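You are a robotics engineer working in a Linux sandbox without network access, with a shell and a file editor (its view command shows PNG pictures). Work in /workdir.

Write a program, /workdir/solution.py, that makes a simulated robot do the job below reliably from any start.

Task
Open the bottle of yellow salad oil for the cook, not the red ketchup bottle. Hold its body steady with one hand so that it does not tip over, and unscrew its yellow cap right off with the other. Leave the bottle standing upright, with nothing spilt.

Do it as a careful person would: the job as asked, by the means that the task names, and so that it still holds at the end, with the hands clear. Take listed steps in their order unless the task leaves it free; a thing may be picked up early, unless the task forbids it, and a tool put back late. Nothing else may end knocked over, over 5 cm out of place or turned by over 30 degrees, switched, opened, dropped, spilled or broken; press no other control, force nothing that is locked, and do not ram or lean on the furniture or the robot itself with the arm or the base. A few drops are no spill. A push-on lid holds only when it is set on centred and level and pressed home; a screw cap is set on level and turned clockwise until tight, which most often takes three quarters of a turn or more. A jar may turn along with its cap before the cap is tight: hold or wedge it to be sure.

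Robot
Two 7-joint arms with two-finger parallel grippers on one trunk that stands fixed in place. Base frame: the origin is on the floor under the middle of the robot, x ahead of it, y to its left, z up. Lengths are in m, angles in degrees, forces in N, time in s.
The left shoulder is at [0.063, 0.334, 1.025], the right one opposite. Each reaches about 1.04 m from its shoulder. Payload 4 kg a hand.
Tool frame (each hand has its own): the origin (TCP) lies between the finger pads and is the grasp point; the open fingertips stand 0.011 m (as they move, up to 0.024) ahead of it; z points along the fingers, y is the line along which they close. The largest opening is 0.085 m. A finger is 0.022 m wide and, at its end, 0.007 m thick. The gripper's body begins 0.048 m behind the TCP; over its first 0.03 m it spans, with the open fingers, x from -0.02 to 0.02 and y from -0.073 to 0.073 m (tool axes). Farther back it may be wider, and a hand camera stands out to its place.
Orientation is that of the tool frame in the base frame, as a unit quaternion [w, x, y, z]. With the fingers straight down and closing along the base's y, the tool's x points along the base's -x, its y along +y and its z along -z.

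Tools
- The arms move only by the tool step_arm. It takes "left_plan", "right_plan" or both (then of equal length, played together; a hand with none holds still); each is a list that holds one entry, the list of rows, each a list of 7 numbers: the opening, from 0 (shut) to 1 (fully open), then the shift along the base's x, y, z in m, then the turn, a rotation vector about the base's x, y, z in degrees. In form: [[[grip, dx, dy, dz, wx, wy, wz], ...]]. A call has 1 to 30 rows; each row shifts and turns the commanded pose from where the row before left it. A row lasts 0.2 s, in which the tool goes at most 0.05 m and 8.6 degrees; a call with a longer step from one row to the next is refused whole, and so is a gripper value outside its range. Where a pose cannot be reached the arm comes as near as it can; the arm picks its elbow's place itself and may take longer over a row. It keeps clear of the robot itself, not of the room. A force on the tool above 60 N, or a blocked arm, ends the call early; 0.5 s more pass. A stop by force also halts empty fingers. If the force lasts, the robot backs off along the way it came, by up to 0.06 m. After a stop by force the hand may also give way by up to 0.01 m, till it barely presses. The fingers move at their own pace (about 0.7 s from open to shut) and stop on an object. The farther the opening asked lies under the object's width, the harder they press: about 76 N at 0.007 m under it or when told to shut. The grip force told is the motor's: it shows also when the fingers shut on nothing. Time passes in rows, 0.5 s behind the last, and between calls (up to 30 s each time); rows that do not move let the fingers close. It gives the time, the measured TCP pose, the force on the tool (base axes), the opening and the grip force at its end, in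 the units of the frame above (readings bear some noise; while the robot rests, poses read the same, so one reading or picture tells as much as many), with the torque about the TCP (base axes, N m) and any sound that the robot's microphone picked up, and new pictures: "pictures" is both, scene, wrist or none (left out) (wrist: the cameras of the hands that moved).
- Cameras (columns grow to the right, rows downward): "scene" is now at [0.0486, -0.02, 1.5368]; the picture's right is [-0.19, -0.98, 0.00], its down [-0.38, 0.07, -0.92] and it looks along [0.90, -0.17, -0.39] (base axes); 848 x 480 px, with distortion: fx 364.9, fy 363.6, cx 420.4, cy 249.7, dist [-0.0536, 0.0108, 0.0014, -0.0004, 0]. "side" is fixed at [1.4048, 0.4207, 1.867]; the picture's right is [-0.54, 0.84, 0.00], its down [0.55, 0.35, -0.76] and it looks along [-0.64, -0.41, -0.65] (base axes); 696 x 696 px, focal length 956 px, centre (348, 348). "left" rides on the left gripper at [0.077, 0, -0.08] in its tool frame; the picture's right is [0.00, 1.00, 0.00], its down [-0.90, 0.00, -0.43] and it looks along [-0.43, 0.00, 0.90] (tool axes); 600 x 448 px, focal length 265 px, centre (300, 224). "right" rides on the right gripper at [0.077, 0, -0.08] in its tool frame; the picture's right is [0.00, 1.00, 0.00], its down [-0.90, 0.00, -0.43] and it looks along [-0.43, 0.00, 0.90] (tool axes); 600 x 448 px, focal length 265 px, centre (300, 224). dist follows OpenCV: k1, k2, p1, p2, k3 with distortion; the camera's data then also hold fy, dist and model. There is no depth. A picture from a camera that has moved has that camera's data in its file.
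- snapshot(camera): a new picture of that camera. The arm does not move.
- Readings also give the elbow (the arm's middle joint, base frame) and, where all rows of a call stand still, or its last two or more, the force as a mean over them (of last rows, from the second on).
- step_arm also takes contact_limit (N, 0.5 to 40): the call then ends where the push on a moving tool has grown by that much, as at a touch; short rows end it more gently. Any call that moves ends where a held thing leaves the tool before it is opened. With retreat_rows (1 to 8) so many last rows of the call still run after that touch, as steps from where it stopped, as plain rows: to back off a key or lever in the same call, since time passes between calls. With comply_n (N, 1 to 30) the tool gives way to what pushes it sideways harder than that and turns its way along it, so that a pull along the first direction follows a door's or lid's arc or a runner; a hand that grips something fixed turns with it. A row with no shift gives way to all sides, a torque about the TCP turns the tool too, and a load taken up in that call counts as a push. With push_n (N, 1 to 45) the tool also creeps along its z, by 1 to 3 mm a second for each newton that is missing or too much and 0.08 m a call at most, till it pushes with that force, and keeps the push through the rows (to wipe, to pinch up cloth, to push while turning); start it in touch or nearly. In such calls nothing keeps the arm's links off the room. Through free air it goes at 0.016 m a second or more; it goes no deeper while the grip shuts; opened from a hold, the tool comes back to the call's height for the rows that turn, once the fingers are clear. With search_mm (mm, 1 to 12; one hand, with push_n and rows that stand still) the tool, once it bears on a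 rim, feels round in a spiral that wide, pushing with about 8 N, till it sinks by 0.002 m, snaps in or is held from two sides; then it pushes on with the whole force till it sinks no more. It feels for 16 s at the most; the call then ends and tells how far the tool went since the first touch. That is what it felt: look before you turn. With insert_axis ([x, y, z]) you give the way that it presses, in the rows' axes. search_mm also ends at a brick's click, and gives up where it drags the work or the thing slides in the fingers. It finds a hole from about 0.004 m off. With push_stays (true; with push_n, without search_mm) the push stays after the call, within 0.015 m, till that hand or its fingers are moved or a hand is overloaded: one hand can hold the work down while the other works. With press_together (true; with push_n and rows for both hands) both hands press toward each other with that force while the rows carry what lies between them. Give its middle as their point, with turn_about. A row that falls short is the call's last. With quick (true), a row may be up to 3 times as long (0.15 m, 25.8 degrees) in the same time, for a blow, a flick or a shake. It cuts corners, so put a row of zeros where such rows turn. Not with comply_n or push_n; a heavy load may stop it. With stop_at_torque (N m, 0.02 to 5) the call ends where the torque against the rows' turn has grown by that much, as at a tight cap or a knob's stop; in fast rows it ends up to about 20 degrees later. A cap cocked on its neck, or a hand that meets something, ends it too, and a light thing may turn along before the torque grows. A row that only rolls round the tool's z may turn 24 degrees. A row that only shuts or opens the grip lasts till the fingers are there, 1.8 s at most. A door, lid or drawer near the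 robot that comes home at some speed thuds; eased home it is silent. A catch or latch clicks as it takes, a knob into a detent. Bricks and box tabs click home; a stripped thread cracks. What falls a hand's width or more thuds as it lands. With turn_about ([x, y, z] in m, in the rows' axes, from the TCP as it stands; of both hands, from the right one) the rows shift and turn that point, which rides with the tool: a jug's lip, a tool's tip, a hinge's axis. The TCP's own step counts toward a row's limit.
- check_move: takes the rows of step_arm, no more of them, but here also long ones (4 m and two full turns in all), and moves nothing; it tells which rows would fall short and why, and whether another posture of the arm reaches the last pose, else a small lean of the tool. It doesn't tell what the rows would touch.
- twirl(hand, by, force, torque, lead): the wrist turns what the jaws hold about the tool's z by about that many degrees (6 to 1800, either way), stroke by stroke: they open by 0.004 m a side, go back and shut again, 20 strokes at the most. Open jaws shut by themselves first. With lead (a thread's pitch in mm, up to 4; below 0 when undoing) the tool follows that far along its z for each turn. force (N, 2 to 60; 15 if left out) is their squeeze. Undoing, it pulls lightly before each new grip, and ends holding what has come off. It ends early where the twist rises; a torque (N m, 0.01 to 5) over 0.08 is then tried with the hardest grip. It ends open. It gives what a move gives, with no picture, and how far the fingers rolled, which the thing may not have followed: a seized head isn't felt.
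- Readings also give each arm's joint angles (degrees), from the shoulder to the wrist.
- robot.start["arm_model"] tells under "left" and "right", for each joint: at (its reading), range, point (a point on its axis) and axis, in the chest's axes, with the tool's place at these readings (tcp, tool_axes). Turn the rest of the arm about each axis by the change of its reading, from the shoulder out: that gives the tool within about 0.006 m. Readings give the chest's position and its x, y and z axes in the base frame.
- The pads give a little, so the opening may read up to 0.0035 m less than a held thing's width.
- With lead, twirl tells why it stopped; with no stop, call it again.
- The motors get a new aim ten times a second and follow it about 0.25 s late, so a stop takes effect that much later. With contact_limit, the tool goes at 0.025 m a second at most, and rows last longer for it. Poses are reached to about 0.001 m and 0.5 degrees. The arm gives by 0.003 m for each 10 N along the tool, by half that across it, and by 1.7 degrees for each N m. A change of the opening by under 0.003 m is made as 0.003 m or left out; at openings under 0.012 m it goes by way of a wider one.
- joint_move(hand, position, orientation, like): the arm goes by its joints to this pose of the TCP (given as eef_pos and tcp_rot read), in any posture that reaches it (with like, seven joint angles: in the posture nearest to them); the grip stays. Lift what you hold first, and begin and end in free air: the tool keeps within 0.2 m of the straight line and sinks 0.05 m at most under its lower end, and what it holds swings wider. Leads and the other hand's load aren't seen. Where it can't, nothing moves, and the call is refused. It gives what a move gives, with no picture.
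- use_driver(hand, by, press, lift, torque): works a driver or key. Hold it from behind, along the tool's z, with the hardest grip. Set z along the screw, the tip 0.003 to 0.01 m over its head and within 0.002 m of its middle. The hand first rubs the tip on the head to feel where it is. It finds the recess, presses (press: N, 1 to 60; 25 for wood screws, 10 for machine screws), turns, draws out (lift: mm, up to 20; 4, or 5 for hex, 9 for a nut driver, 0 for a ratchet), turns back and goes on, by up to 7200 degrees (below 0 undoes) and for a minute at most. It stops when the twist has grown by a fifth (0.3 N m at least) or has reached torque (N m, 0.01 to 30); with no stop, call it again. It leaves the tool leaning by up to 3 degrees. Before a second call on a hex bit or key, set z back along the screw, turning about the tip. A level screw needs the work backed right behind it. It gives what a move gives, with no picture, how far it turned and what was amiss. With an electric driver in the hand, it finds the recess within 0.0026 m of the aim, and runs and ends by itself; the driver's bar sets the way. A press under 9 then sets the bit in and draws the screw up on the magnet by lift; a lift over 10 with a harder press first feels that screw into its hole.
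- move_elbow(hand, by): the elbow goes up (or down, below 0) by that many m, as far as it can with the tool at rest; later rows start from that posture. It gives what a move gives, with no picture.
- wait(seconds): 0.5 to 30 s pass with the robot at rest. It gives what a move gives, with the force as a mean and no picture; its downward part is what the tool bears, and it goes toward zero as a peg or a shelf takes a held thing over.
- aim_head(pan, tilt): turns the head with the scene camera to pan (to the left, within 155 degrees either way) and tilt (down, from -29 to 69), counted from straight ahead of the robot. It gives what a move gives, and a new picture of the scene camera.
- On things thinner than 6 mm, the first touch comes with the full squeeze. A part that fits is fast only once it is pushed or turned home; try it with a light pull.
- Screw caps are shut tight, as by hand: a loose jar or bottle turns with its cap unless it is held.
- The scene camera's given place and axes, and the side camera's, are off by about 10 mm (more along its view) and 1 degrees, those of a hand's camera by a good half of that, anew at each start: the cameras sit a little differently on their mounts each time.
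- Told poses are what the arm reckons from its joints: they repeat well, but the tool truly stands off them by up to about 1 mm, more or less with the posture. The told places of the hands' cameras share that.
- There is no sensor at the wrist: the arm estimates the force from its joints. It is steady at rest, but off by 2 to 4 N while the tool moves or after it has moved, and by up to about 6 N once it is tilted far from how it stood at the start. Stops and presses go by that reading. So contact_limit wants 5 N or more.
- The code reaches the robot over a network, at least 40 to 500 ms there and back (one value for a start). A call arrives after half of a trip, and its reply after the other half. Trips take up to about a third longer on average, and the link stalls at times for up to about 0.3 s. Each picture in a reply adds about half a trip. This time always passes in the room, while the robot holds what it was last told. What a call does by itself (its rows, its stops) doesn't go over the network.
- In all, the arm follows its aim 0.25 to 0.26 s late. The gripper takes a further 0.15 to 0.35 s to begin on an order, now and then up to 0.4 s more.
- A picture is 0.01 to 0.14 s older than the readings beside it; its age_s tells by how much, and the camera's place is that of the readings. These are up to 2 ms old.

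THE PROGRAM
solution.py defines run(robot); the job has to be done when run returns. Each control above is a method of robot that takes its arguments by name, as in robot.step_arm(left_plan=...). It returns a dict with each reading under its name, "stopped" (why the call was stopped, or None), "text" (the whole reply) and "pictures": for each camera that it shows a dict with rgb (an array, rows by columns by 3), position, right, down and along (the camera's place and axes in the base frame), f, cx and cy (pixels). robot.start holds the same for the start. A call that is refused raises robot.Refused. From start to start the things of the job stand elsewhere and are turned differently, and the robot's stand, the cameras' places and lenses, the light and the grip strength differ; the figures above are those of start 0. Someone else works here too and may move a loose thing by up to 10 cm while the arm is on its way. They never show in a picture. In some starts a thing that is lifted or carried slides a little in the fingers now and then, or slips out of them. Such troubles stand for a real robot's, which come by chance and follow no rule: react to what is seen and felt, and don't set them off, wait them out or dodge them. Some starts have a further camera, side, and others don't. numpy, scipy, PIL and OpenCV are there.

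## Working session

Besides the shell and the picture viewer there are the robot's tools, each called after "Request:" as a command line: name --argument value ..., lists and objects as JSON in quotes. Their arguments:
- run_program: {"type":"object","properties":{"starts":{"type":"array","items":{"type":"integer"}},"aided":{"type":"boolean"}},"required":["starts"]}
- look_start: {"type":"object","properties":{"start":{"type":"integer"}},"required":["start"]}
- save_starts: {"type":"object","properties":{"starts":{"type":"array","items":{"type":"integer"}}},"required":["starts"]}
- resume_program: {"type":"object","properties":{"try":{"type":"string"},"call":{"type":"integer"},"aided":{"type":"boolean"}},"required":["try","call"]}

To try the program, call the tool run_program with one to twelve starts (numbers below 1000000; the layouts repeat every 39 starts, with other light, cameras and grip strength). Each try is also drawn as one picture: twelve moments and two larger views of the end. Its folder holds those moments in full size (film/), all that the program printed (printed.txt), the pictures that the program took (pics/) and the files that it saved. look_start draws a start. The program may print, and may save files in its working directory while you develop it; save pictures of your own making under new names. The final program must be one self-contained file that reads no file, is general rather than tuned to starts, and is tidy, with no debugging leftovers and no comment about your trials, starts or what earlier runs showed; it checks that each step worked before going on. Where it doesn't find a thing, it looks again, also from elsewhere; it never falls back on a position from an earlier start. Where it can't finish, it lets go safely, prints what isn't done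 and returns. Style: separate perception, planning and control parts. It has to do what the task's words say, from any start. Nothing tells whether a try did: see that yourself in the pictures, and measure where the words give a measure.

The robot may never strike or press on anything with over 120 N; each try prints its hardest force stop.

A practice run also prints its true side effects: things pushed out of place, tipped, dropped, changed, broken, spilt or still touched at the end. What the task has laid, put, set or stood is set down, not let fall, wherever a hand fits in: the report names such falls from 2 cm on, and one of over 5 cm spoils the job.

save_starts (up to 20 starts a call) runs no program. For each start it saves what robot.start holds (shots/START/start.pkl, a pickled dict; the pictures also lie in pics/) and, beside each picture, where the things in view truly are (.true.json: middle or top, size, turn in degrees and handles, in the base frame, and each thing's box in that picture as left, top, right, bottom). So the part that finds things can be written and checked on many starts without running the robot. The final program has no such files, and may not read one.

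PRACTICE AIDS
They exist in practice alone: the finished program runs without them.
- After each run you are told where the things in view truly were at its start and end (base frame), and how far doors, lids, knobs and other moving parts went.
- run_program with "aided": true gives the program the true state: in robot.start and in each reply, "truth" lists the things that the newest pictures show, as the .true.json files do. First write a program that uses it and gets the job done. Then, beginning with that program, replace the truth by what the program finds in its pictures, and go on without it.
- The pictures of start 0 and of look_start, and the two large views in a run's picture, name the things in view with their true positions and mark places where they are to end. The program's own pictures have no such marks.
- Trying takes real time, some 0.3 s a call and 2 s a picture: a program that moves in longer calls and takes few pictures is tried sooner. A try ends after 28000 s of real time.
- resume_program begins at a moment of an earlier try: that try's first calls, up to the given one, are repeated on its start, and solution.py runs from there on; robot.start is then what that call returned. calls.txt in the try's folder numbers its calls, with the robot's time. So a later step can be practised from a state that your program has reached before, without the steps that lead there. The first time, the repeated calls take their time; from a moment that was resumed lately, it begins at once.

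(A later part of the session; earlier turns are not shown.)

View /workdir/pics/ends_017.png

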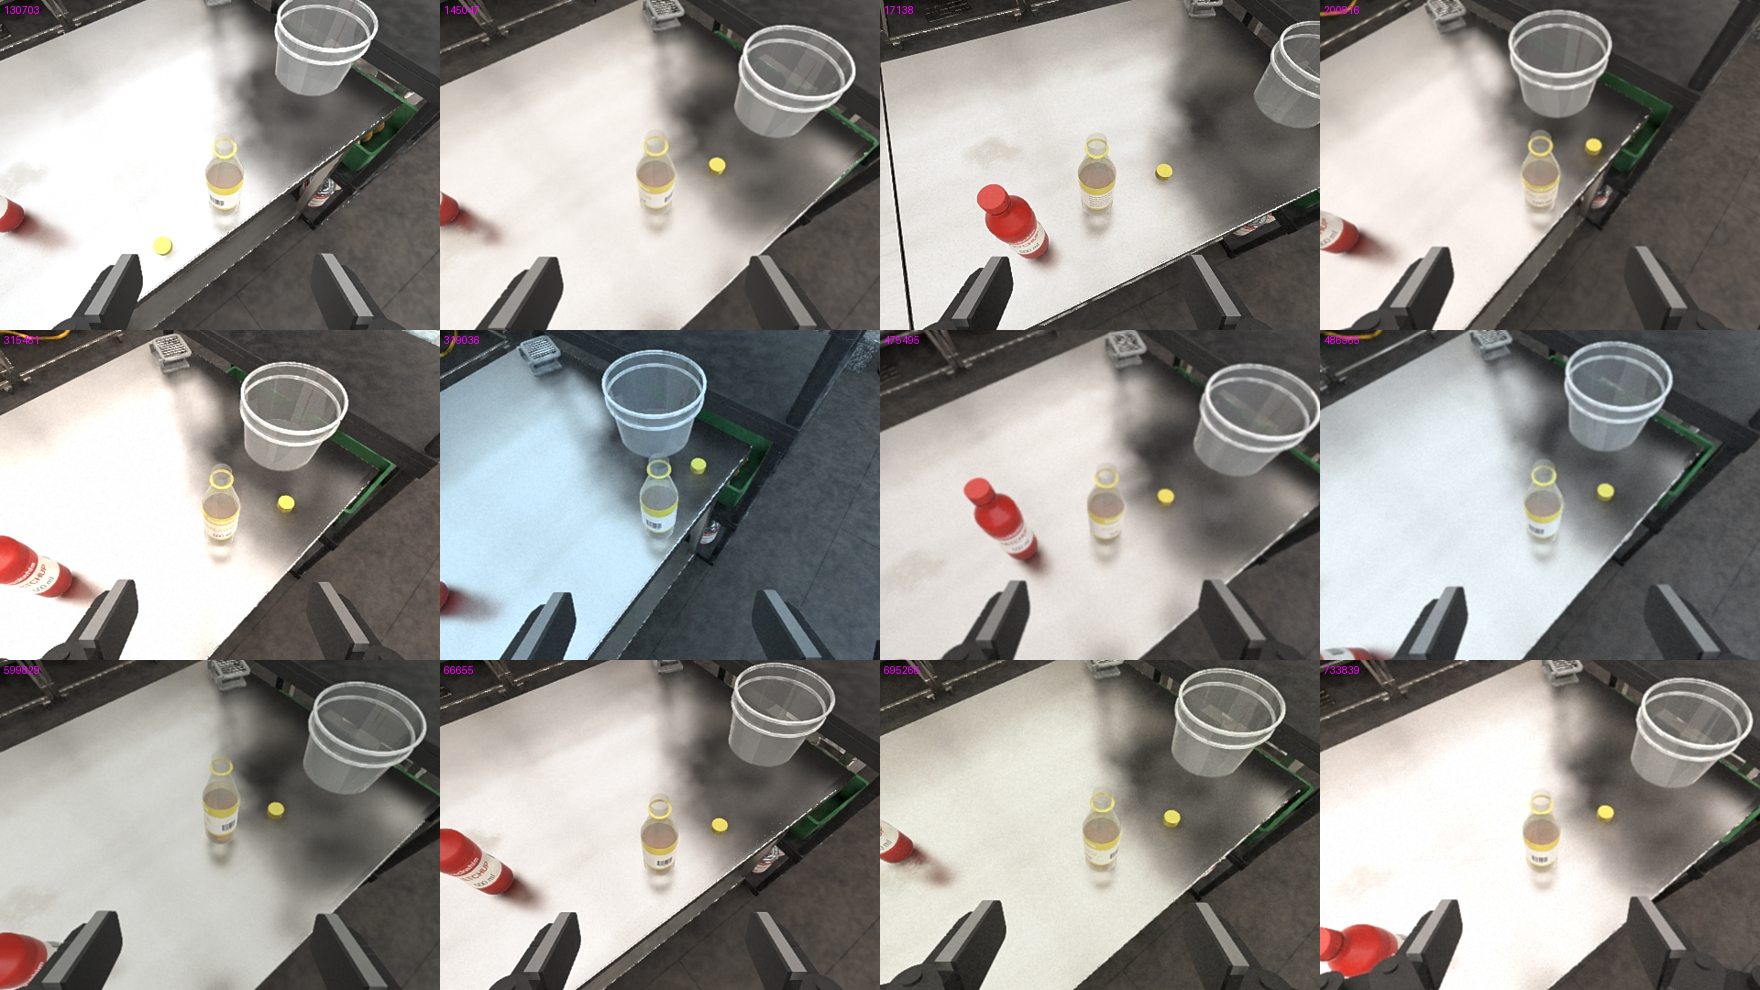

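View /workdir/pics/ends_018.png

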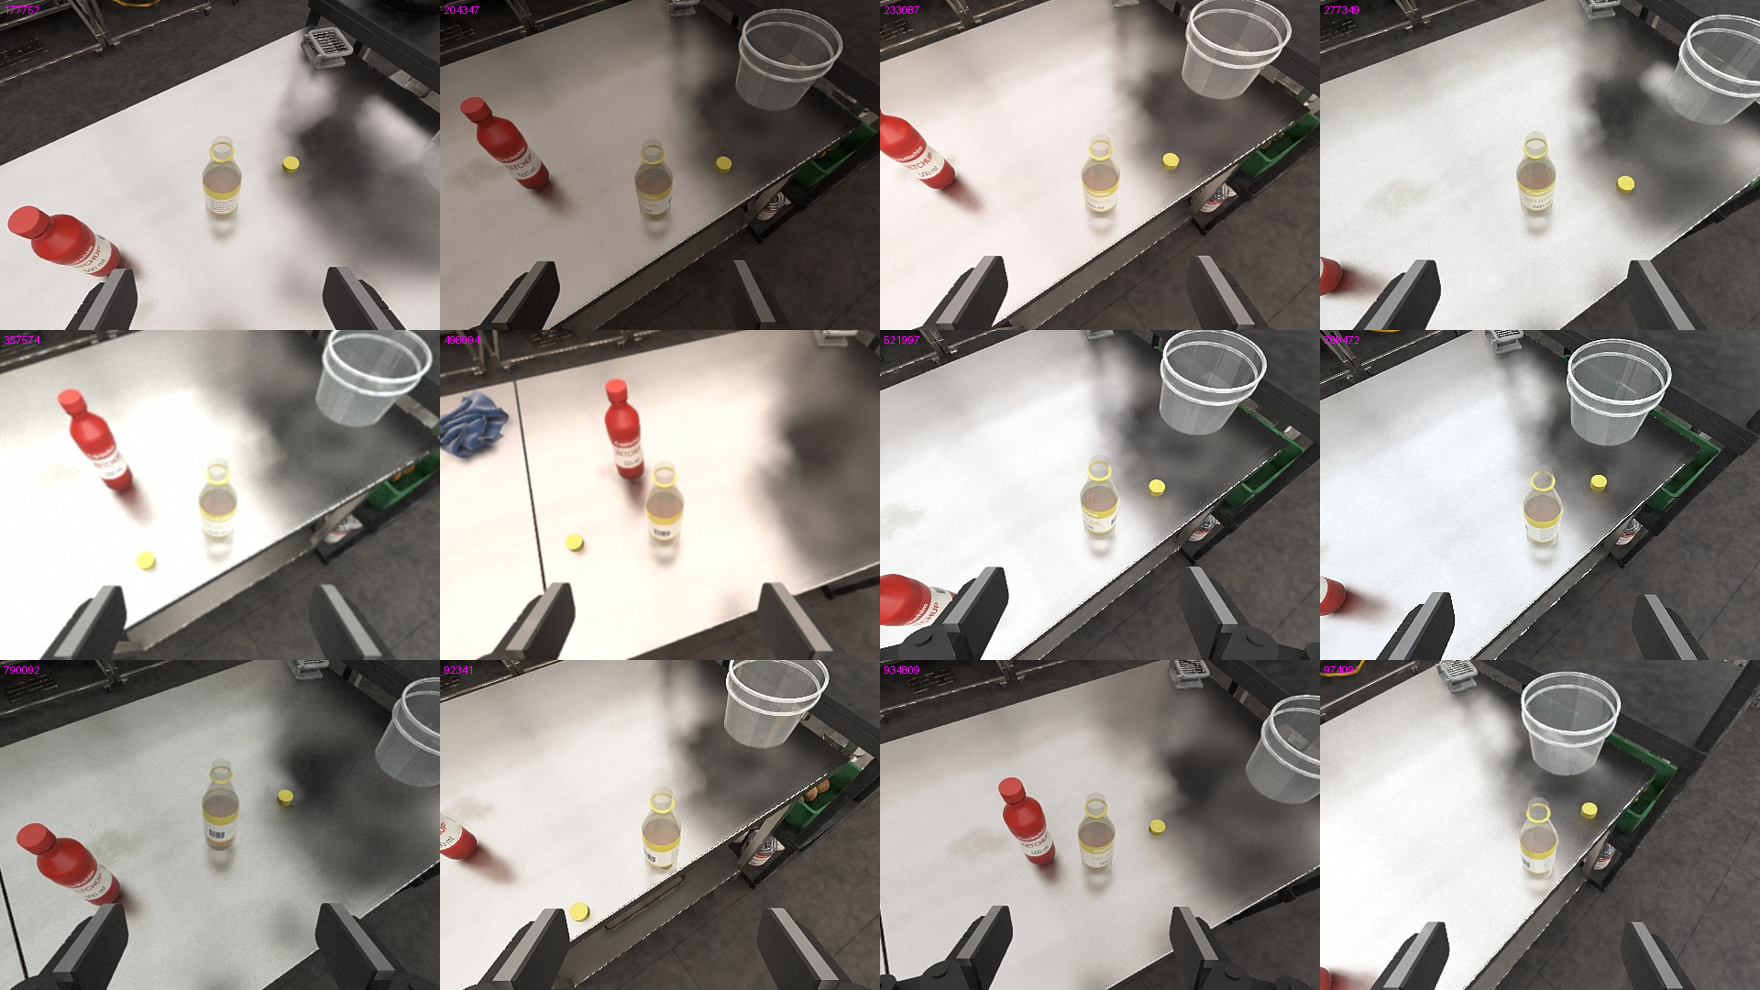

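View /workdir/pics/ends_019.png

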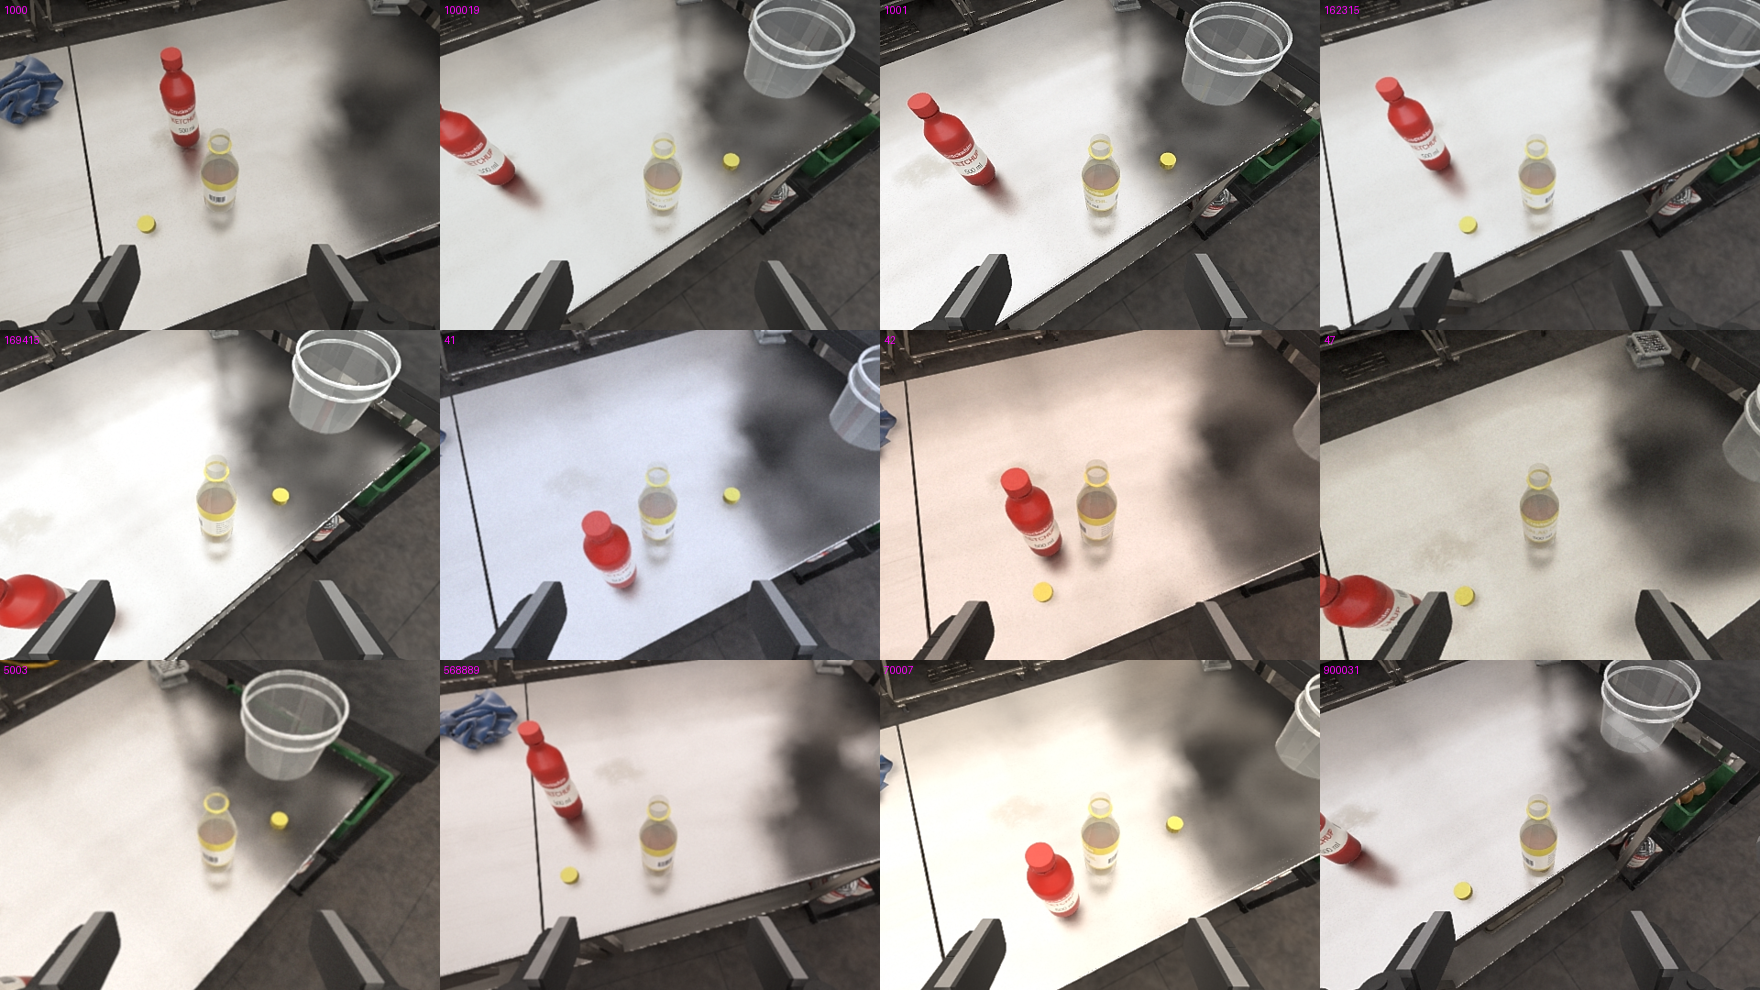

